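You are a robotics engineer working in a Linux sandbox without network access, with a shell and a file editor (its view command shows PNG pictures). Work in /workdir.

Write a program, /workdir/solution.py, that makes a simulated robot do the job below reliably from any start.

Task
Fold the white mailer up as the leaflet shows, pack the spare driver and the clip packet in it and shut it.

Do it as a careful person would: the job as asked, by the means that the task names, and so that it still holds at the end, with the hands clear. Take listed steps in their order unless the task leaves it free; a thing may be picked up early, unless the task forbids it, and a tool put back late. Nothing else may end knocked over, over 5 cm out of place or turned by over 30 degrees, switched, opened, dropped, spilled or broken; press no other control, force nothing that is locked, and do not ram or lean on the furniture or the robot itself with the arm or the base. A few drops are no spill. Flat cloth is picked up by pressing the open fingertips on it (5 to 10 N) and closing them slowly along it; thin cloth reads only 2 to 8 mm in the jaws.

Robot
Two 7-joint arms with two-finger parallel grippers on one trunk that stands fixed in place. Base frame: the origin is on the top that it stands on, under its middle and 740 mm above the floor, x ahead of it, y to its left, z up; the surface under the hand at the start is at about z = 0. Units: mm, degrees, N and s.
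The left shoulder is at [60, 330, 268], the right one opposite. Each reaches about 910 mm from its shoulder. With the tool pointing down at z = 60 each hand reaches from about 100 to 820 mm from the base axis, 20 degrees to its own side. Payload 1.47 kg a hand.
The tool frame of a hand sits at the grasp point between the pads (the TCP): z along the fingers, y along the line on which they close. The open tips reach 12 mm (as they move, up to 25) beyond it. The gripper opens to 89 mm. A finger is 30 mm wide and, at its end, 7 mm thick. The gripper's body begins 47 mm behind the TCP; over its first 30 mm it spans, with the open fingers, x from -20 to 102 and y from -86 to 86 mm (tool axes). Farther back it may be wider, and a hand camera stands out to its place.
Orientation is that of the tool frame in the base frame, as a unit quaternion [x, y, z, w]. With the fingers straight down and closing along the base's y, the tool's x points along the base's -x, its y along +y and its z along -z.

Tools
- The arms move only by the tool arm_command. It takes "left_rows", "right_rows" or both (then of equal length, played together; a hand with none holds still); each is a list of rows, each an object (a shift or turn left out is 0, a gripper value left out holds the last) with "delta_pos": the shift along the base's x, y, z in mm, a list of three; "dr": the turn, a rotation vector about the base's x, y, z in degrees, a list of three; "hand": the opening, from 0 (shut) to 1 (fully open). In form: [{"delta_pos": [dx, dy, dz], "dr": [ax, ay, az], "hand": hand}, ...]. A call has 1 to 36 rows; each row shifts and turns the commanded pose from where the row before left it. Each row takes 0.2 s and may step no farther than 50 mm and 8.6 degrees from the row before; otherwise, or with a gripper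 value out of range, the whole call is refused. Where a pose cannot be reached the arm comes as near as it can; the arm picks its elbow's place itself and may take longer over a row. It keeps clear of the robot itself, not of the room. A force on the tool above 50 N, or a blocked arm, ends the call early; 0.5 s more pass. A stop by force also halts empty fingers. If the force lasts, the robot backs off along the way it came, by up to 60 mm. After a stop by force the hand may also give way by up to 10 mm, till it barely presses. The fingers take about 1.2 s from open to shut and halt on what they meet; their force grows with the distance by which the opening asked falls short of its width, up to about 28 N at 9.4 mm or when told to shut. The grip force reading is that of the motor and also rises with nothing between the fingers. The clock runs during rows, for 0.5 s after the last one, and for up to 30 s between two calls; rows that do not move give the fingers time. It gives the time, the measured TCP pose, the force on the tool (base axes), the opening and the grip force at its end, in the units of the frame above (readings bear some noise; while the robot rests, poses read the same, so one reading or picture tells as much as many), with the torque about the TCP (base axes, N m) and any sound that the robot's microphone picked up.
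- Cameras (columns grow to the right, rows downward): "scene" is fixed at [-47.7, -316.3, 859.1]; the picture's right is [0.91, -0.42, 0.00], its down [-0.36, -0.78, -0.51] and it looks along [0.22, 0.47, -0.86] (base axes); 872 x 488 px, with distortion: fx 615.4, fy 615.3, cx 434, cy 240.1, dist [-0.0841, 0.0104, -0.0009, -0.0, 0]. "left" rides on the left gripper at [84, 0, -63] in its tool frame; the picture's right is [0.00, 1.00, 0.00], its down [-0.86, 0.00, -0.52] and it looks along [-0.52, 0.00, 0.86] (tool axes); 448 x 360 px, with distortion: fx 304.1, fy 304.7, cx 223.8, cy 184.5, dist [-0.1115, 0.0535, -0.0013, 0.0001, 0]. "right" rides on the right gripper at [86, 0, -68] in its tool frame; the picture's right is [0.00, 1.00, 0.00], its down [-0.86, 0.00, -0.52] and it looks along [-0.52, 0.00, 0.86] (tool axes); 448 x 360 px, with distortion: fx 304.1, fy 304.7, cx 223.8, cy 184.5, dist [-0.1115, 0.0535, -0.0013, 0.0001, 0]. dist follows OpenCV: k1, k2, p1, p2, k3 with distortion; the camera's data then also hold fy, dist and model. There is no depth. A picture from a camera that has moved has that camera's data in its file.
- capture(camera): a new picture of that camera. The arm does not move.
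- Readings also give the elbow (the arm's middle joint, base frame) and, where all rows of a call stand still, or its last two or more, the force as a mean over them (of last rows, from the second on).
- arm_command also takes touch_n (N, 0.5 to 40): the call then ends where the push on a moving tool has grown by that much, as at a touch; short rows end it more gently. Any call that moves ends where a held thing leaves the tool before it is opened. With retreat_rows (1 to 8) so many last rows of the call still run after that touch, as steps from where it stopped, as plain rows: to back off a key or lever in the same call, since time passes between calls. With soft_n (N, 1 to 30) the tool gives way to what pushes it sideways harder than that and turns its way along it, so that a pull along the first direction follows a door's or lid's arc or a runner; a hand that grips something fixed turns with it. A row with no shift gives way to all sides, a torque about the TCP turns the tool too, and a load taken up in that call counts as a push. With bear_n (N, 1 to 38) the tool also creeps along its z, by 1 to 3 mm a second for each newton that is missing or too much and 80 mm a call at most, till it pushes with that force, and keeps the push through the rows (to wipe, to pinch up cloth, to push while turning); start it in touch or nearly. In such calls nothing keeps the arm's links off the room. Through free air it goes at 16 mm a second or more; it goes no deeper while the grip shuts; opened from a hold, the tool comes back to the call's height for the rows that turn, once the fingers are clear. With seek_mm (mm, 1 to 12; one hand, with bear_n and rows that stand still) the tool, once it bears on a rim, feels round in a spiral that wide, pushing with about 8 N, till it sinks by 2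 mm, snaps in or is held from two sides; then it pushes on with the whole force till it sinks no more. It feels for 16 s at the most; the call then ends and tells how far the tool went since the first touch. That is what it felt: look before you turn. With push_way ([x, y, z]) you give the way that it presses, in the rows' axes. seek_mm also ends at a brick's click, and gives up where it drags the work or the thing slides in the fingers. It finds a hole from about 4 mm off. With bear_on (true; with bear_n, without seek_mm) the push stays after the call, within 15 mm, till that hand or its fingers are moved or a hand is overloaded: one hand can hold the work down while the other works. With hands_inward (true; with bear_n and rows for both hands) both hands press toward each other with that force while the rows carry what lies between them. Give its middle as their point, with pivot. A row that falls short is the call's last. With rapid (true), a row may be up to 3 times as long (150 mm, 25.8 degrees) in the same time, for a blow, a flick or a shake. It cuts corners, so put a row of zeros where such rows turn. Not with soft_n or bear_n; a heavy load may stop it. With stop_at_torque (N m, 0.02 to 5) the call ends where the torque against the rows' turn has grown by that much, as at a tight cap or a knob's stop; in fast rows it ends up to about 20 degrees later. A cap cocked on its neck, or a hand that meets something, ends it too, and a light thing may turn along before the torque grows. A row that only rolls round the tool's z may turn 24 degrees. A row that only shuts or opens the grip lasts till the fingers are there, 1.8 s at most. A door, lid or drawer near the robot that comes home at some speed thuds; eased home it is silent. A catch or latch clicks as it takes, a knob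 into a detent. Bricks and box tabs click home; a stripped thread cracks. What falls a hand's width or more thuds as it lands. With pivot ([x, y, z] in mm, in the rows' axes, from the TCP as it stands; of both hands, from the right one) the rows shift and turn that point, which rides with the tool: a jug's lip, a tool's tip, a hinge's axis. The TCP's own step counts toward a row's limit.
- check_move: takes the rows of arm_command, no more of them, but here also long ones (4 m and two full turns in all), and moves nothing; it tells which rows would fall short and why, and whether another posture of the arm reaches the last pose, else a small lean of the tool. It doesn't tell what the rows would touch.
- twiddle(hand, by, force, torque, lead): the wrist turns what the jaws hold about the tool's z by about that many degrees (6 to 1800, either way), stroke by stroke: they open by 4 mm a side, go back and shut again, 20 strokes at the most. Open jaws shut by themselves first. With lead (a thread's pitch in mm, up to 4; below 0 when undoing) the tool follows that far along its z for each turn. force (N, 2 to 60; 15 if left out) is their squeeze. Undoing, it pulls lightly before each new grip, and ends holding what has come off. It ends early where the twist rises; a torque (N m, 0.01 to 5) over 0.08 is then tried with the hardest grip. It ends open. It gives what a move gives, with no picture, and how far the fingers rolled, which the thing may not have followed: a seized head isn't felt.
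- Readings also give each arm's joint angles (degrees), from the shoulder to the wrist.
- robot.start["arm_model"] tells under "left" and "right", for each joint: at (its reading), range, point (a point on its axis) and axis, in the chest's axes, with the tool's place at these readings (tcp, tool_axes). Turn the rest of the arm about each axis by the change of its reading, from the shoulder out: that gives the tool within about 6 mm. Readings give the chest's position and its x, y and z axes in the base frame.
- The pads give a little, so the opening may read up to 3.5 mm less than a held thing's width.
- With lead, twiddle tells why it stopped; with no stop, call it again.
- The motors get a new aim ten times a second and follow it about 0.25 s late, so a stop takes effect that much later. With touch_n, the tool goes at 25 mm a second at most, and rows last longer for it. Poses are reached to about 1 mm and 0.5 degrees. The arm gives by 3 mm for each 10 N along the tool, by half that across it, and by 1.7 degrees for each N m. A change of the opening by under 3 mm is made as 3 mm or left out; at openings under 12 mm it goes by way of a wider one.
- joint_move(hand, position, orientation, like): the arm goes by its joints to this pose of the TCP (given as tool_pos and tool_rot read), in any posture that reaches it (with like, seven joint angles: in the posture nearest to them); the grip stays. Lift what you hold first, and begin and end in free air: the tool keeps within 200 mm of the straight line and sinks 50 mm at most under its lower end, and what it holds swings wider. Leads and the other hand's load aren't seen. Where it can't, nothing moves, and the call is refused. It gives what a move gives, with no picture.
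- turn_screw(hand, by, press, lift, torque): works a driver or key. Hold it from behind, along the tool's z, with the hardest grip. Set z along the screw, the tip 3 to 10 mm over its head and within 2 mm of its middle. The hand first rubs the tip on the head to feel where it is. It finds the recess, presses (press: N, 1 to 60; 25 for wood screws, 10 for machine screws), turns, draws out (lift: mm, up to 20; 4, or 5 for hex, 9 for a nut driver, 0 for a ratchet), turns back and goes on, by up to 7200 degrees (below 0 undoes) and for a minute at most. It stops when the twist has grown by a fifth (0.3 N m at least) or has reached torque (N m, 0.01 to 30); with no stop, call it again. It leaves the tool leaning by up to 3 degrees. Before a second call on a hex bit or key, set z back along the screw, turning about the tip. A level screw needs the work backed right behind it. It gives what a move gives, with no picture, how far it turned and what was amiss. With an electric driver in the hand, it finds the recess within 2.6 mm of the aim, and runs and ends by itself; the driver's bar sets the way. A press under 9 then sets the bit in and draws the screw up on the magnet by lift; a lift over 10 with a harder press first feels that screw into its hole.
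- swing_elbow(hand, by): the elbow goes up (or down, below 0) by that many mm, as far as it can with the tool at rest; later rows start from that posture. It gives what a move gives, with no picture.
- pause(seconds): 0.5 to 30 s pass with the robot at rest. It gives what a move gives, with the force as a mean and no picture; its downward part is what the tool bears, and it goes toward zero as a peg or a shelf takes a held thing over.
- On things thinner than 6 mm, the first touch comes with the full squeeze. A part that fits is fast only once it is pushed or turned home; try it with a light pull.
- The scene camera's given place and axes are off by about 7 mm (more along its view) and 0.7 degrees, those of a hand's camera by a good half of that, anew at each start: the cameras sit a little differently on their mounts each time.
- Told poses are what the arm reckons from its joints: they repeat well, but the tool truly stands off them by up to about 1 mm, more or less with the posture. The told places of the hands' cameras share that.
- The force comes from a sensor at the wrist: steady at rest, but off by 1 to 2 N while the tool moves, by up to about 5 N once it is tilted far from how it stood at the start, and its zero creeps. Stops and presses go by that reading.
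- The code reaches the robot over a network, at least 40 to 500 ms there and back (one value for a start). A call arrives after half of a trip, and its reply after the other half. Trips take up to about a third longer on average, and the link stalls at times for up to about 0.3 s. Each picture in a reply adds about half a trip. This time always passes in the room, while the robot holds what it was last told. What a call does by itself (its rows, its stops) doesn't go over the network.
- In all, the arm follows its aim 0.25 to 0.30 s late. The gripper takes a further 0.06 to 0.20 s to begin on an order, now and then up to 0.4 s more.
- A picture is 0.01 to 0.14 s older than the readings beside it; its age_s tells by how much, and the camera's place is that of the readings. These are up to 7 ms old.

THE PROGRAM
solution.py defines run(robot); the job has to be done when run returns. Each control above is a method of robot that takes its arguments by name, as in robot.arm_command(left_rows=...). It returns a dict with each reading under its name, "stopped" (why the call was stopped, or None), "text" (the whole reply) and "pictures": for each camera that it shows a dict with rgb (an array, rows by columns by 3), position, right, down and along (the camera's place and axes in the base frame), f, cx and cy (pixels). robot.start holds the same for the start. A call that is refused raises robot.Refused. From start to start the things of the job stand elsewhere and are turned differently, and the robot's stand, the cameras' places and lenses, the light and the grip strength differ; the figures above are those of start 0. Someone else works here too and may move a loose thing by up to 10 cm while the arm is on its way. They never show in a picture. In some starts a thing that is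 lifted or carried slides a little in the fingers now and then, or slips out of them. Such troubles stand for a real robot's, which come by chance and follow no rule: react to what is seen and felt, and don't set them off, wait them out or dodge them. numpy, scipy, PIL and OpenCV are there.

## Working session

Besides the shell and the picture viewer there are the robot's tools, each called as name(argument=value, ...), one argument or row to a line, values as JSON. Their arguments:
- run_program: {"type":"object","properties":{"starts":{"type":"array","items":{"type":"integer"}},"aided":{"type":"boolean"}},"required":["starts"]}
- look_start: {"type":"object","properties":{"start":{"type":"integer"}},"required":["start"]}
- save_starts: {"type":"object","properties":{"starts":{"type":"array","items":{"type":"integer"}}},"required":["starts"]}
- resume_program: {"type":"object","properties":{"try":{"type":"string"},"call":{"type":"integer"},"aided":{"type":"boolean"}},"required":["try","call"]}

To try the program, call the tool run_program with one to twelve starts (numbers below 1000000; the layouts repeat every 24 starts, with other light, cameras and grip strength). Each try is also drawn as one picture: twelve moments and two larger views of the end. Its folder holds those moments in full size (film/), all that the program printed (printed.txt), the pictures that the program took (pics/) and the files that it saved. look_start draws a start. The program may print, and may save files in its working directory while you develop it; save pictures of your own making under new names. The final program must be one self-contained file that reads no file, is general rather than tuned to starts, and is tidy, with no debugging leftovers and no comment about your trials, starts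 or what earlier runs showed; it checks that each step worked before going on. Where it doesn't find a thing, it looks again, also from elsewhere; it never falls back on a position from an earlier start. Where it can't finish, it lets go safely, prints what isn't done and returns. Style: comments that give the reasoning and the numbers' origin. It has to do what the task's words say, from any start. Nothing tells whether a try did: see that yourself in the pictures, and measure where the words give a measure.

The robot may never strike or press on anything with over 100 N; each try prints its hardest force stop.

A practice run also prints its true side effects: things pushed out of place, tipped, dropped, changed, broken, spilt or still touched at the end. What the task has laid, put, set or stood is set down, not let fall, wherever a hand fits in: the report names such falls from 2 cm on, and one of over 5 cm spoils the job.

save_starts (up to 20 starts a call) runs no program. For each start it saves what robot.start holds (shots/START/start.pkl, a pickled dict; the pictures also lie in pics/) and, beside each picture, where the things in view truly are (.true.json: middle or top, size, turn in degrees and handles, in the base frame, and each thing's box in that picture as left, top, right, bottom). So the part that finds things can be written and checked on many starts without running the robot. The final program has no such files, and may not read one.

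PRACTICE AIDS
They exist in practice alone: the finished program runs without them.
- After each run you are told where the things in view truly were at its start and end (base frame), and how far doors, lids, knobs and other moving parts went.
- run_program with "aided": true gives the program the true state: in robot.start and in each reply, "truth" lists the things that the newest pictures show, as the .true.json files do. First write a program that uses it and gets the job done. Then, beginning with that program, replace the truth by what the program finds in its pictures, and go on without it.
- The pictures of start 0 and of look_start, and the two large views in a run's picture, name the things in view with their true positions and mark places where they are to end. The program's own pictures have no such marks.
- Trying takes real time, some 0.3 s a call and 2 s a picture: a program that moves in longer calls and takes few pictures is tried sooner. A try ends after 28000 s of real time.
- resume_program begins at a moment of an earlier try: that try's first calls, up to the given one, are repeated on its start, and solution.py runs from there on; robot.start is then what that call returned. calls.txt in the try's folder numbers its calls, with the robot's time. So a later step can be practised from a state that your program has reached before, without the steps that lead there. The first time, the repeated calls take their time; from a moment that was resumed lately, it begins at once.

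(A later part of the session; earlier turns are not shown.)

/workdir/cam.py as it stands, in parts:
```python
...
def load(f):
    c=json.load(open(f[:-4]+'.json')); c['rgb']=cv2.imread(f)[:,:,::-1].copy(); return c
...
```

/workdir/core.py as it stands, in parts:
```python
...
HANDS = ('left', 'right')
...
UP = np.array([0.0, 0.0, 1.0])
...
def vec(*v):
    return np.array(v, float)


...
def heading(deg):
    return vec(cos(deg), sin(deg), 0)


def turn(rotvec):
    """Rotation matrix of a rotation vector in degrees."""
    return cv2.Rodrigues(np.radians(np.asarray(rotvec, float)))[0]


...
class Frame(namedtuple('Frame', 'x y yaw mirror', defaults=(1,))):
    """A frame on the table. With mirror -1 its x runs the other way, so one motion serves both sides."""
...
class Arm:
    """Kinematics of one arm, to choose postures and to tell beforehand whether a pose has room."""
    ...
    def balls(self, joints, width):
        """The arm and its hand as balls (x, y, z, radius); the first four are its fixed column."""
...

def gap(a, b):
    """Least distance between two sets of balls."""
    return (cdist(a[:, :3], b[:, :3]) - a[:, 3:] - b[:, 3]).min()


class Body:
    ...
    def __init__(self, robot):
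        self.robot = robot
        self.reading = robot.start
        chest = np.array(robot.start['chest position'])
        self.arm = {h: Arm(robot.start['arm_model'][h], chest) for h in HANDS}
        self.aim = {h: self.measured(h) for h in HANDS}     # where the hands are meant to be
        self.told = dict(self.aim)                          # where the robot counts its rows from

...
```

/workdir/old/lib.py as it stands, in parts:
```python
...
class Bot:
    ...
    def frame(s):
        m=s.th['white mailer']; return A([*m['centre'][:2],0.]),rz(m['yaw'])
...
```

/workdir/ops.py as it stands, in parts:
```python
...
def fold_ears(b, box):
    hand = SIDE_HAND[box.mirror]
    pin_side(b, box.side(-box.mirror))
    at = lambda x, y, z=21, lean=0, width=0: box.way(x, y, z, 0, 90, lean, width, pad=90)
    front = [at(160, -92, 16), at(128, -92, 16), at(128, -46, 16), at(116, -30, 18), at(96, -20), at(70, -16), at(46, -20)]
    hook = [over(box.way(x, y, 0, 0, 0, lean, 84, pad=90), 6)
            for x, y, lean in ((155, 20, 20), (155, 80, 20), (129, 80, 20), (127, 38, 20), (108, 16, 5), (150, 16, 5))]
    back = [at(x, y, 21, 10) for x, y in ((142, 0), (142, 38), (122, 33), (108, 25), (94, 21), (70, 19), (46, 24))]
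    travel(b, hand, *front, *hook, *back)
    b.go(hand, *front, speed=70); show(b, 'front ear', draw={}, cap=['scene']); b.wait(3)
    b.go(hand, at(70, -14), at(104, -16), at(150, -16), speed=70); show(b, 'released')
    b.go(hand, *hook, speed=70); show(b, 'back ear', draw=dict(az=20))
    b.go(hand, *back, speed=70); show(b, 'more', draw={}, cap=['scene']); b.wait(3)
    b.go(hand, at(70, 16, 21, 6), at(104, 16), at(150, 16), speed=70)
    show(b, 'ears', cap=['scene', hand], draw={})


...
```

View /workdir/pics/m.png

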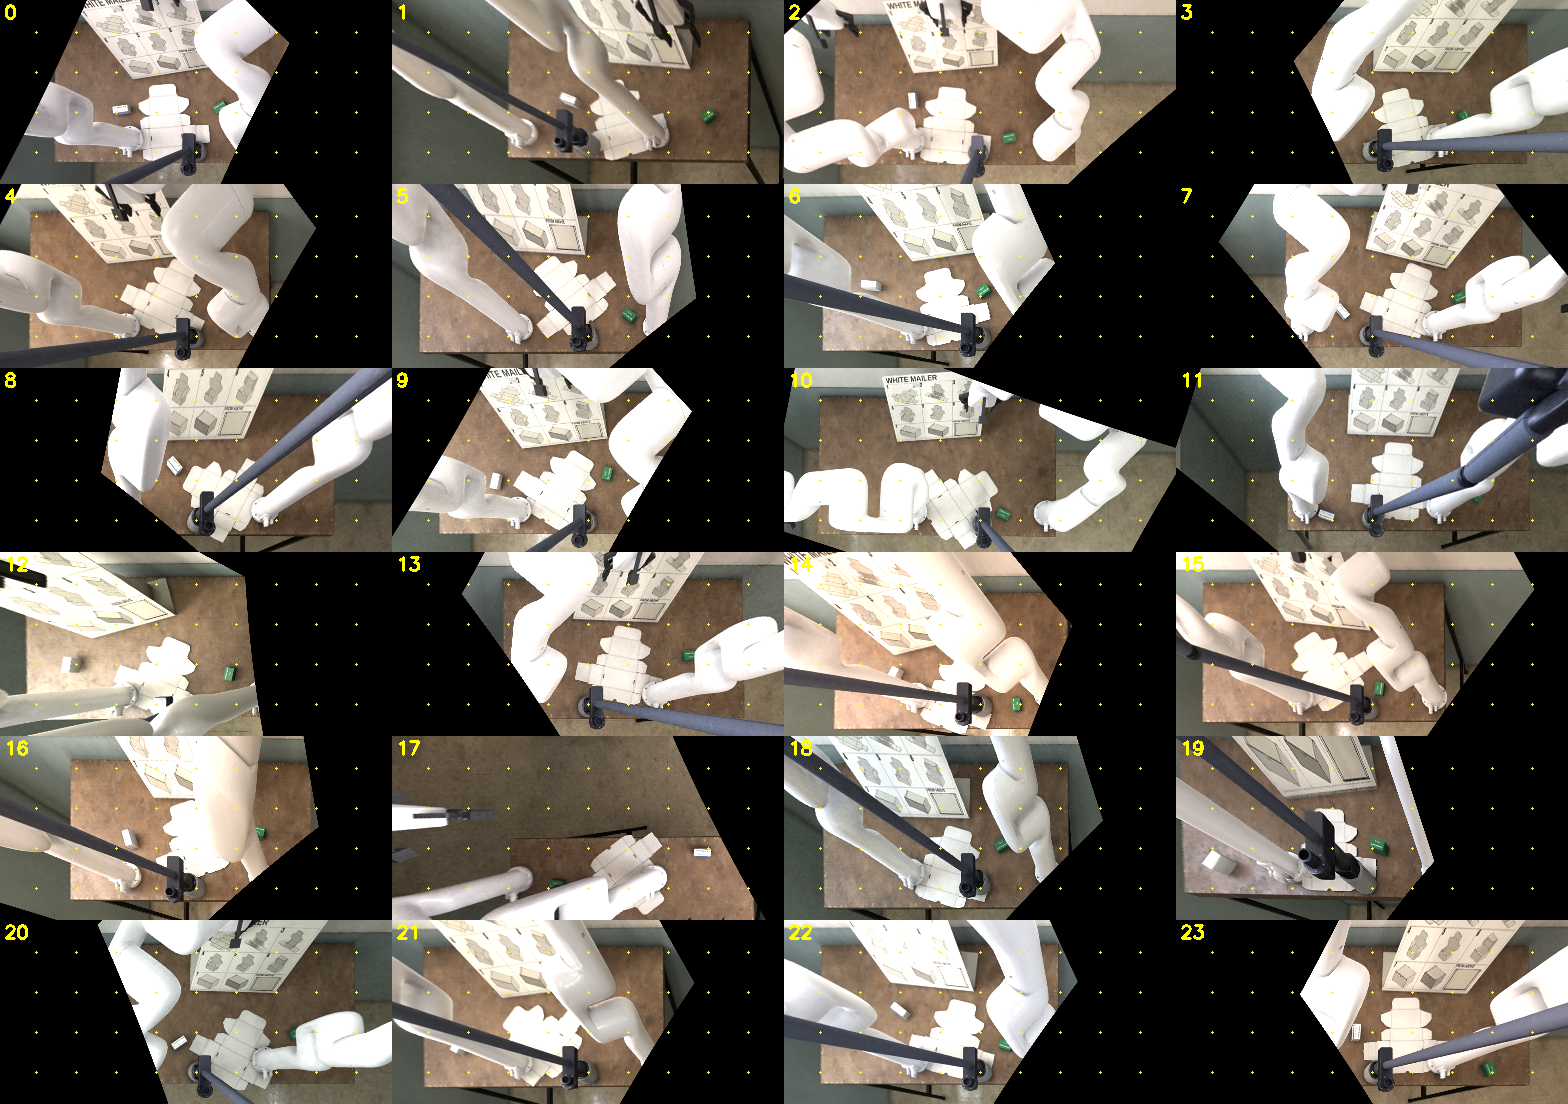

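```bash
cd /workdir
cat > vision.py <<'E'


# ------------------------------------------------------------------ the things

# Sizes of the mailer, measured in calibrated pictures. Its frame has the origin in the middle of the
# floor, x along the front wall and y toward the lid. Every crease is shut at 90 degrees.
CARD = 3.0
HALF_LENGTH, HALF_WIDTH = 83.3, 49.0
WALL, LID, TUCK = 63.0, 94.7, 55.0
EAR_X, WING_X = 80.0, 72.0
SIDE_FOLD, SIDE_END = 146.6, 216.0

Panel = namedtuple('Panel', 'parent hinge out outline')     # `out`: azimuth in which it leaves its crease
Marks = namedtuple('Marks', 'panel point out cut')          # points along the edges of all panels


def panel(parent, hinge, out, *corners):
    outline = np.array(corners, float)
    if cv2.contourArea(outline.astype(np.float32), oriented=True) < 0:
        outline = outline[::-1]
    return Panel(parent, vec(*hinge, 0), out, outline)


def symmetric(*corners):
    return [*corners, *[(-x, y) for x, y in corners[::-1]]]


def mailer_panels():
    top, end = HALF_WIDTH + WALL, HALF_WIDTH + WALL + LID
    panels = {
        'floor': panel(None, (0, 0), 0, *symmetric((HALF_LENGTH, -HALF_WIDTH), (HALF_LENGTH, HALF_WIDTH))),
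        'front': panel('floor', (0, -HALF_WIDTH), -90, *symmetric((EAR_X, -top), (EAR_X, -HALF_WIDTH))),
        'back': panel('floor', (0, HALF_WIDTH), 90, *symmetric((EAR_X, HALF_WIDTH), (EAR_X, top))),
        'lid': panel('back', (0, top), 90, *symmetric((WING_X, top), (WING_X, end))),
        'tuck': panel('lid', (0, end), 90, *symmetric((68, end), (68, 242), (62, 256), (48, end + TUCK)))}
    ear = (EAR_X, 52), (123.5, 52), (123.5, 94.5), (100, 109.5), (EAR_X, 109.5)
    for s in (1, -1):
        for name, parent, corners in (
                ('front ear', 'front', [(x, -y) for x, y in ear]),
                ('back ear', 'back', ear),
                ('wing', 'lid', ((WING_X, 114), (104, 128), (126, 154), (126, 180), (WING_X, 199))),
                ('outer', 'floor', ((HALF_LENGTH, -50.5), (SIDE_FOLD, -50.5), (SIDE_FOLD, 50.5), (HALF_LENGTH, 50.5))),
                ('rim', ('outer', s), ((SIDE_FOLD, -47), (153.2, -47), (153.2, 47), (SIDE_FOLD, 47))),
                ('inner', ('rim', s), ((153.2, -46), (213.3, -43), (213.3, 43), (153.2, 46)))):
            panels[name, s] = panel(parent, (s * corners[0][0], 0), 90 - s * 90, *np.array(corners) * (s, 1))
    return panels


class Card:
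    """A thing of flat convex panels joined by creases: the mailer, or the leaflet as one leaning panel."""

    def __init__(self, panels, **angles):
        self.panels = panels
        self.frame = None
        self.angles = {name: angles.get(name, 0.0) for name in panels}
        self.sides = []         # outward normals and offsets of each panel's edges
        rows = []
        for index, part in enumerate(panels.values()):
            steps = np.roll(part.outline, -1, axis=0) - part.outline
            lengths = np.linalg.norm(steps, axis=1)
            normals = steps[:, ::-1] * (1, -1) / lengths[:, None]
            self.sides.append((normals, (normals * part.outline).sum(axis=1)))
            for corner, step, count, normal in zip(part.outline, steps, (lengths // 6).astype(int), normals):
                rows += [(index, *(corner + step * (i + 0.5) / count), 0, *normal, 0) for i in range(count)]
        rows = np.array(rows)
        beyond = rows[:, 1:3] + 4 * rows[:, 4:6]
        joined = np.any([self.within(i, beyond) for i in range(len(panels))], axis=0)
        self.marks = Marks(rows[:, 0].astype(int), rows[:, 1:4], rows[:, 4:], ~joined)

    def within(self, index, flat, margin=0.0):
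        normals, offsets = self.sides[index]
        return (flat[:, :2] @ normals.T <= offsets + margin).all(axis=1)

    def poses(self, frame, angles):
        """Attitudes and shifts that take the middle plane of each panel from the flat blank to the base frame."""
        poses = {None: (turn(UP * frame.yaw), vec(frame.x, frame.y, CARD / 2))}
        for name, part in self.panels.items():
            rot, shift = poses[part.parent]
            folded = rot @ turn(heading(part.out - 90) * angles[name])
            poses[name] = folded, shift + (rot - folded) @ part.hinge
        return [np.array(column) for column in zip(*map(poses.get, self.panels))]

    def edges(self, frame, angles):
        """Places of the marks, their outward directions and the normals of their panels."""
        rots, shifts = self.poses(frame, angles)
        rots = rots[self.marks.panel]
        return (np.einsum('nij,nj->ni', rots, self.marks.point) + shifts[self.marks.panel],
                np.einsum('nij,nj->ni', rots, self.marks.out), rots[:, :, 2])

    def hits(self, eye, points, angles):
        """For each panel, how many mm beyond each point the ray from the eye meets it; inf if it doesn't."""
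        rays = points - eye
        lengths = np.linalg.norm(rays, axis=1)
        beyond = []
        for index, (rot, shift) in enumerate(zip(*self.poses(self.frame, angles))):
            origin, along = (eye - shift) @ rot, rays @ rot
            share = -origin[2] / (along[:, 2] + 1e-9)
            met = self.within(index, origin + along * share[:, None], CARD / 2)
            beyond.append(np.where(met & (share > 0), (share - 1) * lengths, np.inf))
        return np.array(beyond)

    def visible(self, view, angles):
        """The marks where a white face ends in this view: against the table, or at the dark flutes of a cut edge.

        Gives which they are, on which face of the card they lie, their pixels and the pixel steps outward.
        """
        points, out, normals = self.edges(self.frame, angles)
        sight = view.eye - points
        sight /= np.linalg.norm(sight, axis=1)[:, None]
        facing = (sight * normals).sum(axis=1)
        lift = np.sign(facing)[:, None] * CARD / 2
        points = points + lift * normals
        own = self.marks.panel, np.arange(len(points))
        before, behind = self.hits(view.eye, points, angles), self.hits(view.eye, points + 5 * out, angles)
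        before[own] = behind[own] = np.inf
        flutes = self.marks.cut & ((sight * out).sum(axis=1) > 0.4)
        seen = ((np.abs(facing) > 0.17) & (before.min(axis=0) > 0) & view.shows(points)
                & (flutes | np.isinf(behind).all(axis=0)))
        pixels = view.project(points)
        across = (view.project(points + np.cross(out, normals)) - pixels)[:, ::-1] * (1, -1)
        across *= (np.sign((across * (view.project(points + out) - pixels)).sum(axis=1))
                   / np.linalg.norm(across, axis=1))[:, None]
        return np.flatnonzero(seen), lift[seen], pixels[seen], across[seen]

    def search(self, views, xs, ys, yaws):
        """Put the thing at that point of a grid where most of its cut edges have white within and dark without."""
        step = xs[1] - xs[0]
        points, out, _ = self.edges(Frame(0, 0, 0), self.angles)
        pairs = np.array([points - out * step * 0.8, points + out * step * 0.8])[:, self.marks.cut]
        pairs = pairs[:, ::pairs.shape[1] // 60]
        shifts = np.array(list(itertools.product(xs, ys, [0])), np.float32)
        scores = np.zeros((len(yaws), len(shifts)))
        for score, yaw in zip(scores, yaws):
            turned = (pairs @ turn(UP * yaw).T).astype(np.float32)
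            for view in views:
                within, without = view.sample(view.light, view.project(turned[:, None] + shifts[:, None]))
                score += np.nansum(np.clip(within - without, -0.6, 0.6), axis=1)
        yaw, shift = np.unravel_index(scores.argmax(), scores.shape)
        self.frame = Frame(*map(float, shifts[shift, :2]), float(yaws[yaw]))

    def fit(self, views, creases=(), cameras=()):
        """Fit place and turn, and the given creases and cameras, to the edges; gives the share of edges found."""
        def unpack(numbers):
            for camera, error in zip(cameras, numbers[3 + len(creases):].reshape(-1, 6)):
                camera[:] = error
            return Frame(*numbers[:3]), {**self.angles, **dict(zip(creases, numbers[3:]))}

        def misses(numbers):
            points, _, normals = self.edges(*unpack(numbers))
            return np.concatenate([((view.project(points[which] + lift * normals[which]) - found) * across).sum(axis=1)
                                   for view, which, lift, found, across in matches])

        # What is known beforehand weighs like this many mm or degrees for one pixel.
        doubt = np.r_[100, 100, 50, [8] * len(creases), [1, 1, 1, 8, 8, 8] * len(cameras)]
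        first = numbers = np.r_[self.frame[:3], [self.angles[c] for c in creases], np.ravel(cameras)]
        for reach in (12, 7, 4, 3):
            matches, sought = [], 0
            for view in views:
                which, lift, pixels, across = self.visible(view, self.angles)
                found, clear = view.find_edges(pixels, across, reach)
                matches.append((view, which[clear], lift[clear], found[clear], across[clear]))
                sought += len(which)
            numbers = least_squares(lambda n: np.r_[misses(n), (n - first) / doubt], numbers, loss='cauchy',
                                    f_scale=reach / 5, max_nfev=15).x
            self.frame, self.angles = unpack(numbers)
        self.matches = matches  # DEV
        self.res = misses(numbers)  # DEV
        return (np.abs(misses(numbers)) < 1.5).sum() / max(sought, 40)


# ------------------------------------------------------------------ seeing

class View:
    """A picture from a hand's camera. `error` is how that camera truly sits: a turn and a shift in its own axes."""

    def __init__(self, picture, error, robot_balls):
        self.picture, self.error = picture, error
        self.rgb = np.asarray(picture['rgb'], np.float32)
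        self.told_axes = np.array([picture['right'], picture['down'], picture['along']]).T
        hidden = np.zeros(self.rgb.shape[:2], np.uint8)
        depths = (robot_balls[:, :3] - self.eye) @ self.told_axes[:, 2]
        for pixel, depth, radius in zip(self.project(robot_balls[:, :3]), depths, robot_balls[:, 3]):
            if depth > 1.5 * radius:
                cv2.circle(hidden, pixel.astype(int).tolist(), int(picture['f'] * (radius + 3) / depth), 1, -1)
        # White card and brown table differ most in blue; the logarithm takes out the strength of the light.
        self.light = np.where(hidden, np.nan, np.log(self.rgb[..., 2] + 10)).astype(np.float32)

    @property
    def eye(self):
        return self.picture['position'] + self.told_axes @ self.error[3:]

    def project(self, points):
        lens = self.picture
        axes = (self.told_axes @ turn(self.error[:3])).astype(points.dtype)
        local = ((points - self.eye.astype(points.dtype)).reshape(-1, 3) @ axes).reshape(points.shape)
        depth = np.maximum(local[..., 2], 1)
        x, y = local[..., 0] / depth, local[..., 1] / depth
        k1, k2, p1, p2, k3 = map(float, lens.get('dist', [0] * 5))
        r2 = np.minimum(x * x + y * y, 1.5)     # the lens formula holds only within the picture
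        gain = 1 + r2 * (k1 + r2 * (k2 + r2 * k3)) + 2 * (p1 * y + p2 * x) * (r2 < 1.5)
        return np.stack([lens['cx'] + lens['f'] * (x * gain + p2 * r2),
                         lens['cy'] + lens.get('fy', lens['f']) * (y * gain + p1 * r2)], axis=-1)

    @staticmethod
    def sample(image, pixels):
        """Values of an image at pixels; nan outside."""
        return ndimage.map_coordinates(image, (pixels[..., 1], pixels[..., 0]), order=1, cval=np.nan)

    def shows(self, points):
        return ~np.isnan(self.sample(self.light, self.project(points)))

    def find_edges(self, pixels, across, reach):
        """Within `reach` pixels along `across`, where the picture darkens most, and whether it does so clearly."""
        steps = np.arange(-reach - 1, reach + 1.1, 0.5)
        blue = np.exp(self.sample(self.light, pixels[:, None] + across[:, None] * steps[:, None]))
        fall, steps = np.nan_to_num(blue[:, :-4] - blue[:, 4:]), steps[2:-2]
        best = np.arange(len(pixels)), (fall * (1 - 0.5 * (steps / reach) ** 2)).argmax(axis=1)
        weight = np.maximum(fall - 0.5 * fall[best][:, None], 1e-9) * (np.abs(steps - steps[best[1], None]) <= 2)
        offset = weight @ steps / weight.sum(axis=1)
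        return pixels + across * offset[:, None], fall[best] > 0.14 * blue[best]
E
python3 - <<'E'
s=open('/workdir/core.py').read()
s=s.replace('''def gap(a, b):''','''# The camera mast between the arms, with its foot and the bracket over it.
MAST = np.array([(0, 0, 20, 52), (0, 0, 60, 45), (35, 0, 110, 33), (-25, 0, 110, 35), (-85, 0, 110, 40),
                 *[(0, 0, z, 22) for z in range(140, 750, 20)]], float)


def gap(a, b):''')
open('/workdir/core.py','w').write(s)
E
cat > v.py <<'E'
import pickle,sys,time
exec(open('core.py').read()); exec(compile(open('vision.py').read(),'vision.py','exec')); np.set_printoptions(precision=1,suppress=True,linewidth=200)
st=pickle.load(open('shots/0/start.pkl','rb')); ARM={h:Arm(st['arm_model'][h],np.array(st['chest position'])) for h in HANDS}
def mkview(p,cams):
    r=p['reading']; return View(p['pic'],cams[p['hand']],np.vstack([MAST]+[ARM[h].balls(np.array(r[h+'_joint angles']),min(89,r[h+'_grip_width'])) for h in HANDS]))
def survey(k):
    S=pickle.load(open(f'runs/039_start{k}/survey.pkl','rb')); cams={h:np.zeros(6) for h in HANDS}
    return [mkview(p,cams) for p in S['P']],cams,S['T']
def paint(view,card=None,z=1):
    im=view.rgb[:,:,::-1].astype(np.uint8).copy(); im[np.isnan(view.light),2]=160; im=cv2.resize(im,None,fx=z,fy=z,interpolation=cv2.INTER_CUBIC)
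    if card:
        for p in card.visible(view,card.angles)[2]: cv2.circle(im,tuple((((p+.5)*z-.5)*8).astype(int).tolist()),8,(0,0,255),-1,shift=3)
    return im
E
cat > x.py <<'E'
exec(open('v.py').read())
for k in range(24,36):
    V,cams,T=survey(k); M=Card(mailer_panels()); t=time.time()
    M.search([V[3]],np.arange(-40,330,16),np.arange(-300,301,16),np.arange(-180,180,6)); f0=M.frame; t1=time.time()
    a=M.fit(V); f1=M.frame; s=M.fit(V,cameras=list(cams.values())); m=T['white mailer']; tr=vec(*m['centre'][:2],m['yaw'])
    print(k,vec(*f0[:3])-tr,vec(*f1[:3])-tr,vec(*M.frame[:3])-tr,'%.2f %.2f res %.2f'%(a,s,np.median(np.abs(M.res))),cams['left'],cams['right'],'%.1f %.1f'%(t1-t,time.time()-t1))
cv2.imwrite('pics/m.png',np.hstack([paint(V[i],M,1.7) for i in (2,7)]))
E
python3 x.py
```

```text
24 [ 2. -4.  1.] [ 2.   0.3 -0. ] [ 1.5 -0.8 -0.2] 0.37 0.90 res 0.32 [-0.1 -0.6 -0.2  1.7 -0.8  5.4] [-0.1  0.   0.8  6.1  6.8 -3.8] 0.6 0.9
25 [ 7. -6.  1.] [-0.2  0.7 -0.2] [ 0.4  1.2 -0.3] 0.49 0.90 res 0.41 [-0.1 -0.2  0.1 -3.8  2.1  1.1] [-0.2  0.1 -0.5 -0.6 -2.8  5.2] 0.4 0.8
26 [ 9. -9.  0.] [ 2.8 -8.8  0.9] [ 1.7 -1.4  0.1] 0.36 0.92 res 0.28 [-0.2  0.1  0.4 -7.4 -0.1  0.4] [-0.2 -0.5  0.1 -3.4  2.4  0.1] 0.4 1.0
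27 [  6. -16.   4.] [ 1.6 -0.3  0.9] [ 2.2 -0.   0.4] 0.40 0.90 res 0.38 [-0.1 -0.1 -0.3 -1.8 -0.3  1.4] [-0.5  0.3  0.1  2.7 -0.9  2.1] 0.4 0.8
28 [-4.  9.  2.] [ 1.6  1.9 -1. ] [ 0.2 -1.2  0.4] 0.38 0.89 res 0.42 [-0.3  0.2 -0.5  3.  -2.3  0.4] [-0.2  0.4 -0.2  2.3  1.6 -3. ] 0.4 0.9
29 [-5. 12. -2.] [ 0.  -0.4 -0. ] [ 0.1 -0.2 -0.4] 0.43 0.89 res 0.44 [ 0.1  0.1  0.2  1.7 -0.7  0.1] [ 0.  -0.5  0.3  0.6 -1.4  3.9] 0.6 1.2
30 [-5. 11. -1.] [ 2.7  3.  -0.7] [ 1.2 -1.4  0.2] 0.43 0.90 res 0.48 [-0.   0.5 -0.1  0.6 -2.   5.8] [ 0.5 -0.  -1.   2.5  0.4 -0.8] 0.5 0.8
31 [ 5. -7.  3.] [-3.  -2.8 -0.6] [ 1.   0.3 -0.3] 0.35 0.89 res 0.40 [ 0.1 -0.3 -0.  -3.2 -1.9  1.1] [-0.1 -0.1 -0.1 -1.4 -5.2 -1.1] 0.4 0.7
32 [-6. -3. -3.] [1.  0.6 0.5] [ 1.2 -0.4  0.3] 0.31 0.93 res 0.39 [-0.1 -0.1 -0.1 -1.1 -2.5  8.1] [-0.6  0.3 -0.3  4.  -0.1 -2.3] 0.5 1.0
33 [ 2. -6.  2.] [ 1.5  0.5 -1.1] [ 0.5 -1.3 -0.2] 0.51 0.93 res 0.37 [-0.2  0.2  0.1 -0.3  3.3  2.5] [-0.1 -0.3 -0.1  4.6 -1.2  0. ] 0.4 0.7
34 [-2.  3.  2.] [ 0.5 -0.2  0. ] [ 1.2 -0.6 -0.1] 0.48 0.95 res 0.34 [-0.  -0.1  0.2 -1.8  0.4  4.9] [ 0.2 -0.4  0.2  1.6 -1.9  8.8] 0.4 1.0
35 [-5.  2. -1.] [ 4.3  5.3 -0.2] [0.5 0.5 0.2] 0.34 0.92 res 0.43 [-0.2 -0.2  0.3  5.3 -0.9  0.7] [-0.1  0.4 -0.2  3.   5.  -0. ] 0.4 0.9
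```

View /workdir/pics/m.png

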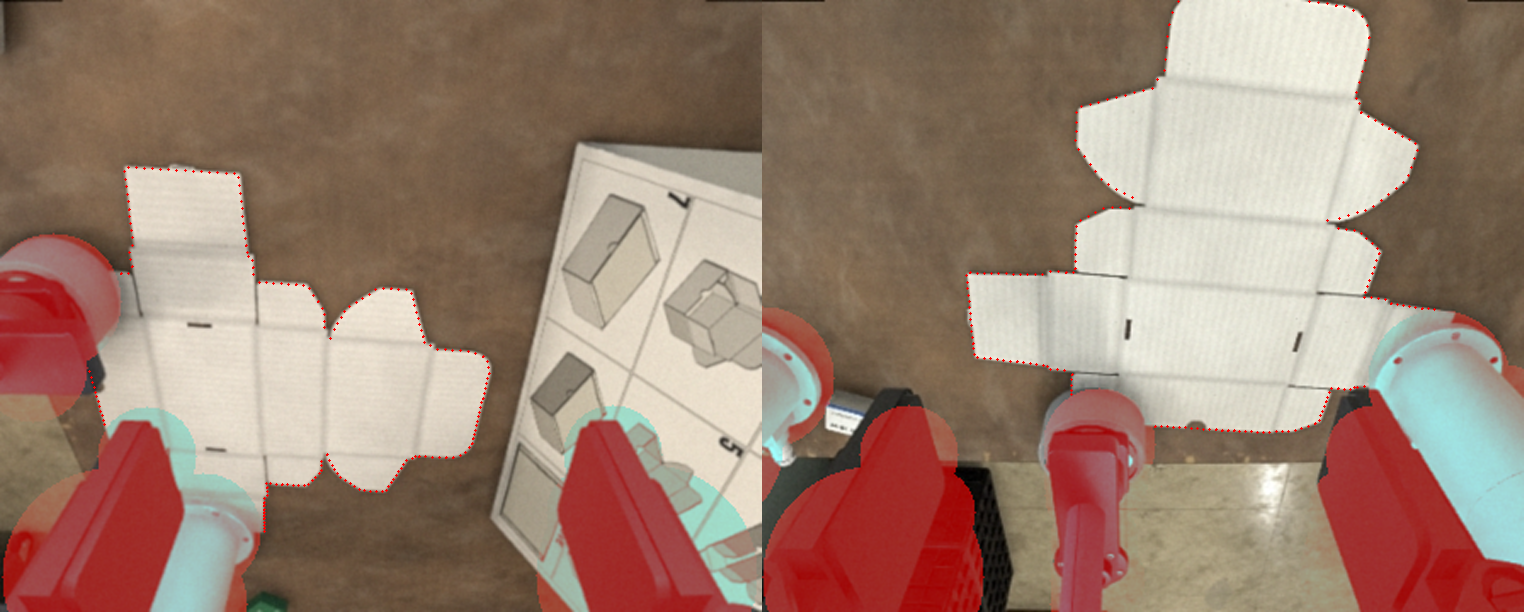

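```bash
cd /workdir && ls && wc -l *.py
```

```text
cam.py
core.py
dbg.py
e17.py
e20.py
lay.py
mk.sh
mont.py
old
ops.py
pics
runs
shots
sim.py
solution.py
start0
survey.pkl
t.py
t_ik.py
t_shape.py
v.py
vision.py
x.py
     8 cam.py
   347 core.py
    45 dbg.py
    13 e17.py
    18 e20.py
    16 lay.py
    18 mont.py
   322 ops.py
   181 sim.py
   727 solution.py
     6 t.py
     9 t_ik.py
    14 t_shape.py
    13 v.py
   220 vision.py
     7 x.py
  1964 total
```

```bash
cd /workdir && cat core.py
```

```text
import itertools
import re
from collections import namedtuple

import cv2
import numpy as np
from scipy import ndimage
from scipy.optimize import least_squares
from scipy.spatial.distance import cdist
from scipy.spatial.transform import Rotation

HANDS = ('left', 'right')
OTHER = {'left': 'right', 'right': 'left'}
UP = np.array([0.0, 0.0, 1.0])
OPEN = 89.0             # widest opening of a gripper
ROW_TIME = 0.2
LEVER = 300.0           # mm that weigh as much as one radian when a posture is solved


class Trouble(Exception):
    """A step did not give the result that the next one needs."""


# ------------------------------------------------------------------ geometry

def vec(*v):
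    return np.array(v, float)


def cos(deg):
    return np.cos(np.radians(deg))


def sin(deg):
    return np.sin(np.radians(deg))


def wrap(deg):
    return (deg + 180) % 360 - 180


def azimuth(v):
    return np.degrees(np.arctan2(v[1], v[0]))


def heading(deg):
    return vec(cos(deg), sin(deg), 0)


def turn(rotvec):
    """Rotation matrix of a rotation vector in degrees."""
    return cv2.Rodrigues(np.radians(np.asarray(rotvec, float)))[0]


def turn_between(a, b):
    """Rotation vector, in degrees, that takes attitude a to attitude b."""
    return Rotation.from_matrix(b @ a.T).as_rotvec(degrees=True)


def attitude(camera, toward=0, lean=0):
    """Fingers down, the camera on the side of azimuth `camera`, the wrist leaning to azimuth `toward`."""
    return turn(heading(toward + 90) * lean) @ turn(UP * camera) @ np.diag([1.0, -1.0, -1.0])


def fingertip(width, side=0):
    """Tool coordinates of a pad's lower edge (side +-1) or of the point between both (side 0).

    The fingers swing on 55 mm links, so they reach 25 mm past the TCP when nearly shut and 12 mm when open.
    """
    return vec(0, side * width / 2, np.sqrt(55 ** 2 - (width / 2 - 9) ** 2) - 29.9)


class Way(namedtuple('Way', 'point rot width side', defaults=(0, 0))):
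    """A waypoint: place of the fingertip named by `side`, attitude and opening of a hand."""

    @property
    def tcp(self):
        return self.point - self.rot @ fingertip(self.width, self.side)

    def by(self, side):
        """The same pose, told by another fingertip."""
        return Way(self.tcp + self.rot @ fingertip(self.width, side), self.rot, self.width, side)

    def opened(self, width):
        """The same pose with another opening, which moves the fingertips."""
        return Way(self.tcp + self.rot @ fingertip(width), self.rot, width)

    def shifted(self, step):
        return self._replace(point=self.point + step)

    def at_height(self, z):
        return self.shifted(UP * (z - self.point[2]))


class Frame(namedtuple('Frame', 'x y yaw mirror', defaults=(1,))):
    """A frame on the table. With mirror -1 its x runs the other way, so one motion serves both sides."""

    def at(self, x, y, z=0.0):
        return vec(self.x, self.y, z) + heading(self.yaw) * x * self.mirror + heading(self.yaw + 90) * y

    def place(self, points):
        return (points * vec(self.mirror, 1, 1)) @ turn(UP * self.yaw).T + vec(self.x, self.y, 0)

    def local(self, points):
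        return (points - vec(self.x, self.y, 0)) @ turn(UP * self.yaw) * vec(self.mirror, 1, 1)

    def bearing(self, deg):
        return self.yaw + (deg if self.mirror > 0 else 180 - deg)

    def side(self, mirror):
        return self._replace(mirror=mirror)

    def way(self, x, y, z, camera, toward=0, lean=0, width=0, pad=None):
        """Waypoint in this frame; `pad` is the azimuth of the finger whose pad is to be at the point."""
        rot = attitude(self.bearing(camera), self.bearing(toward), lean)
        side = 0 if pad is None else np.sign(rot[:, 1] @ heading(self.bearing(pad)))
        return Way(self.at(x, y, z), rot, width, side)


# ------------------------------------------------------------------ the arms

class Arm:
    """Kinematics of one arm, to choose postures and to tell beforehand whether a pose has room."""

    def __init__(self, model, chest):
        self.zero = np.array(model['at'])
        self.limits = np.array(model['range'])
        self.points = np.array(model['point']) + chest
        self.axes = np.array(model['axis'])
        self.tcp = np.array(model['tcp']) + chest
        self.rot = Rotation.from_matrix(np.array(model['tool_axes']).T).as_matrix()
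        self.shoulder = self.points[1]

    def forward(self, joints):
        """Points and axes of the joints, place and attitude of the tool."""
        rot, shift, points, axes = np.eye(3), np.zeros(3), [], []
        for point, axis, angle in zip(self.points, self.axes, joints - self.zero):
            points.append(rot @ point + shift)
            axes.append(rot @ axis)
            rot = rot @ turn(axis * angle)
            shift = points[-1] - rot @ point
        return np.array(points), np.array(axes), rot @ self.tcp + shift, rot @ self.rot

    def solve(self, way, joints):
        """The joint angles nearest to `joints` that reach a waypoint, or None."""
        for _ in range(25):
            points, axes, tcp, rot = self.forward(joints)
            miss = np.r_[(way.tcp - tcp) / LEVER, np.radians(turn_between(rot, way.rot))]
            if np.abs(miss).max() < 2e-3:
                return joints
            slope = np.c_[np.cross(axes, tcp - points) / LEVER, axes]
            step = np.degrees(slope @ np.linalg.solve(slope.T @ slope + 1e-4 * np.eye(6), miss))
            joints = np.clip(joints + step * min(1, 25 / np.abs(step).max()), *self.limits.T)
        return None

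    def ease(self, joints):
        """1 for a posture well clear of joint limits and singularities, falling to 0 at them."""
        points, axes, tcp, _ = self.forward(joints)
        weakest = np.linalg.svd(np.c_[np.cross(axes, tcp - points) / LEVER, axes])[1][-1]
        return min(1, weakest / 0.22, np.abs(joints[:, None] - self.limits).min() / 14)

    def postures(self, ways):
        """Ease and joint angles along waypoints, with the elbow up or, if that goes better, swung aside."""
        out = azimuth(ways[0].tcp - ways[0].rot[:, 2] * 250 - self.shoulder)
        roll = np.clip(wrap(out - azimuth(ways[0].rot[:, 0])), -160, 160)
        sense = np.sign(self.axes[0][2]) ** np.arange(1, 8)     # the arms count their roll joints oppositely
        best = 0, None
        for aside, tilt in ((0, -20), (60, -45), (-60, -45)):
            joints, path = sense * vec(out + aside, tilt, -aside, 130, 0, 70, roll), []
            for way in ways:
                joints = self.solve(way, joints)
                if joints is None:
                    break
                path.append(joints)
            else:
                ease = min(map(self.ease, path)) * (0.9 if aside else 1)
                best = max(best, (ease, path), key=lambda option: option[0])
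            if best[0] > 0.85:
                break
        return best

    def balls(self, joints, width):
        """The arm and its hand as balls (x, y, z, radius); the first four are its fixed column."""
        points, axes, tcp, rot = self.forward(joints)
        wrist = points[5]
        knee = wrist + axes[4] * (axes[4] @ (points[3] - wrist))
        head = tcp - rot[:, 2] * 247
        links = ((self.shoulder * vec(1, 1, 0), self.shoulder, 65, 4), (self.shoulder, points[3], 60, 5),
                 (knee, wrist, 50, 7), (wrist, head, 50, 3), (head, tcp - rot[:, 2] * 125, 42, 4))
        arm = [np.c_[np.linspace(a, b, n), np.full(n, r)] for a, b, r, n in links]
        return np.vstack(arm + [hand_balls(Way(tcp + rot @ fingertip(width), rot, width))])


def hand_balls(way):
    """Fingers, knuckles, body and camera of a gripper as balls, sized from its drawing and its pictures."""
    half = way.width / 2
    rows = [(x, s * y, back, r) for s in (-1, 1) for x, y, back, r in (
        (-9, half + 3, 7, 7), (9, half + 3, 7, 7), (0, half + 4, 28, 16), (0, half + 18, 52, 16),
        (0, 38 + 0.85 * half, 68, 13), (0, 28, 92, 25), (0, 25, 122, 32))]
    rows += [(52, 0, 142, 16), (90, 0, 108, 26), (-40, 0, 124, 21), (-40, 0, 144, 21)]
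    rows = np.array(rows)
    return np.c_[way.by(0).point + (rows[:, :3] * vec(1, 1, -1)) @ way.rot.T, rows[:, 3]]


# The camera mast between the arms, with its foot and the bracket over it.
MAST = np.array([(0, 0, 20, 52), (0, 0, 60, 45), (35, 0, 110, 33), (-25, 0, 110, 35), (-85, 0, 110, 40),
                 *[(0, 0, z, 22) for z in range(140, 750, 20)]], float)


def gap(a, b):
    """Least distance between two sets of balls."""
    return (cdist(a[:, :3], b[:, :3]) - a[:, 3:] - b[:, 3]).min()


class Body:
    """Moves the hands along waypoints and keeps the latest readings."""

    def __init__(self, robot):
        self.robot = robot
        self.reading = robot.start
        chest = np.array(robot.start['chest position'])
        self.arm = {h: Arm(robot.start['arm_model'][h], chest) for h in HANDS}
        self.aim = {h: self.measured(h) for h in HANDS}     # where the hands are meant to be
        self.told = dict(self.aim)                          # where the robot counts its rows from

    def measured(self, hand):
        rot = Rotation.from_quat(self.reading[hand + '_tool_rot']).as_matrix()
        width = self.width(hand)
        return Way(self.reading[hand + '_tool_pos'] + rot @ fingertip(width), rot, width)

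    def width(self, hand):
        return float(np.clip(self.reading[hand + '_grip_width'], 0, OPEN))

    def force(self, hand):
        return np.array(self.reading[hand + '_contact_force'])

    def joints(self, hand):
        return np.array(self.reading[hand + '_joint angles'])

    def move(self, paths, speed=150, spin=40, **options):
        """Play the waypoints of one or both hands together, at `speed` mm/s and `spin` degrees/s at most."""
        poses = {h: [self.aim[h]] for h in HANDS}
        for i in range(max(map(len, paths.values()))):
            legs, count = {}, 1
            for h in HANDS:
                end = paths[h][min(i, len(paths[h]) - 1)] if h in paths else self.aim[h]
                begin = poses[h][-1].by(end.side)
                legs[h] = begin, end, turn_between(begin.rot, end.rot)
                seconds = max(np.linalg.norm(end.point - begin.point) / speed,
                              np.linalg.norm(legs[h][2]) / spin, abs(end.width - begin.width) / 40)
                count = max(count, int(np.ceil(seconds / ROW_TIME - 1e-6)))
            for h, (begin, end, twist) in legs.items():
                poses[h] += [Way(begin.point + (end.point - begin.point) * t, turn(twist * t) @ begin.rot,
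                                 begin.width + (end.width - begin.width) * t, end.side)
                             for t in np.arange(1, count + 1) / count]
        self.play({h: p[1:] for h, p in poses.items()}, options)

    def play(self, poses, options):
        done, total, restarts = 0, len(poses['left']), 0
        while done < total:
            rows = {h: self.rows(self.told[h], poses[h][done:done + 36]) for h in HANDS}
            busy = [h for h in HANDS if any(rows[h])] or HANDS[:1]
            still = {'delta_pos': [0, 0, 0]}
            self.reading = self.robot.arm_command(
                **{h + '_rows': [row or still for row in rows[h]] for h in busy}, **options)
            text = self.reading['text']
            stop = re.search(r'stopped in row (\d+)', text)
            done += int(stop.group(1)) if stop else len(rows['left'])
            self.aim = {h: poses[h][done - 1] for h in HANDS}
            self.told = dict(self.aim)
            if not self.reading['stopped'] and 'out of reach' not in text:
                continue
            # After any stop the robot counts on from the measured poses of both hands.
            self.told = {h: self.measured(h) for h in HANDS}
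            restarts += 1
            if 'left the tool' in text and restarts < 6:
                # Also reported when a flap merely slides off a finger; the steps check their results.
                done -= 1
                continue
            self.aim = {h: self.told[h].opened(self.aim[h].width) for h in HANDS}
            raise Trouble(self.reading['stopped'] or 'a pose is out of reach')

    @staticmethod
    def rows(last, poses):
        rows = []
        for pose in poses:
            step, twist, row = pose.tcp - last.tcp, turn_between(last.rot, pose.rot), {}
            if max(np.abs(step).max(), np.abs(twist).max()) > 1e-6:
                row.update(delta_pos=step.tolist(), dr=twist.tolist())
            if abs(pose.width - last.width) > 1e-6:
                row['hand'] = float(np.clip(pose.width / OPEN, 0, 1))
            rows.append(row)
            last = pose
        return rows

    def go(self, hand, *ways, **options):
        self.move({hand: ways}, **options)

    def grip(self, hand, width):
        """Open or shut the fingers where the hand stands; gives the opening that they came to."""
        self.reading = self.robot.arm_command(**{hand + '_rows': [{'hand': width / OPEN}]})
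        if self.reading['stopped']:
            self.told = {h: self.measured(h) for h in HANDS}
        for book in (self.aim, self.told):
            book[hand] = book[hand].opened(width)
        return self.width(hand)

    def wait(self, seconds):
        self.reading = self.robot.pause(seconds=seconds)

    def push(self, hand, direction, newtons, limit, free):
        """Advance until the hand pushes that hard, `limit` mm at most; `free` is its force reading in free air.

        Arm and fingers give by about 1 mm for every 2 to 3 N, so steps of a third of the lack don't overshoot.
        """
        gone = 0
        while True:
            lack = newtons - (free - self.force(hand)) @ direction
            if lack < 0.15 * newtons or gone >= limit:
                return lack < 0.15 * newtons
            step = np.clip(lack / 2.8, 1, 7)
            self.go(hand, self.aim[hand].shifted(direction * step), speed=35)
            gone += step

    def press(self, hand, load, free, rounds=3):
        """In touch with something, bring the force that the hand exerts near the vector `load`.

        The arm yields slantwise to a push, so that a plain step in one direction builds up force across it too.
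        """
        for _ in range(rounds):
            lack = load - (free - self.force(hand))
            if np.linalg.norm(lack) < 2:
                break
            self.go(hand, self.aim[hand].shifted(np.clip(lack / 3, -4, 4)))
        return free - self.force(hand)

    def swing(self, hand, way, *later):
        """Go by the joints, in free air, which also undoes the drift of the elbow."""
        path = self.arm[hand].postures([way, *later])[1]
        if path is None:
            raise Trouble('a pose is out of reach')
        try:
            self.reading = self.robot.joint_move(hand=hand, position=way.tcp.tolist(), like=path[0].tolist(),
                                                 orientation=Rotation.from_matrix(way.rot).as_quat().tolist())
        except self.robot.Refused as refusal:
            raise Trouble(str(refusal)) from refusal
        self.aim[hand] = self.told[hand] = way.opened(self.aim[hand].width)
```

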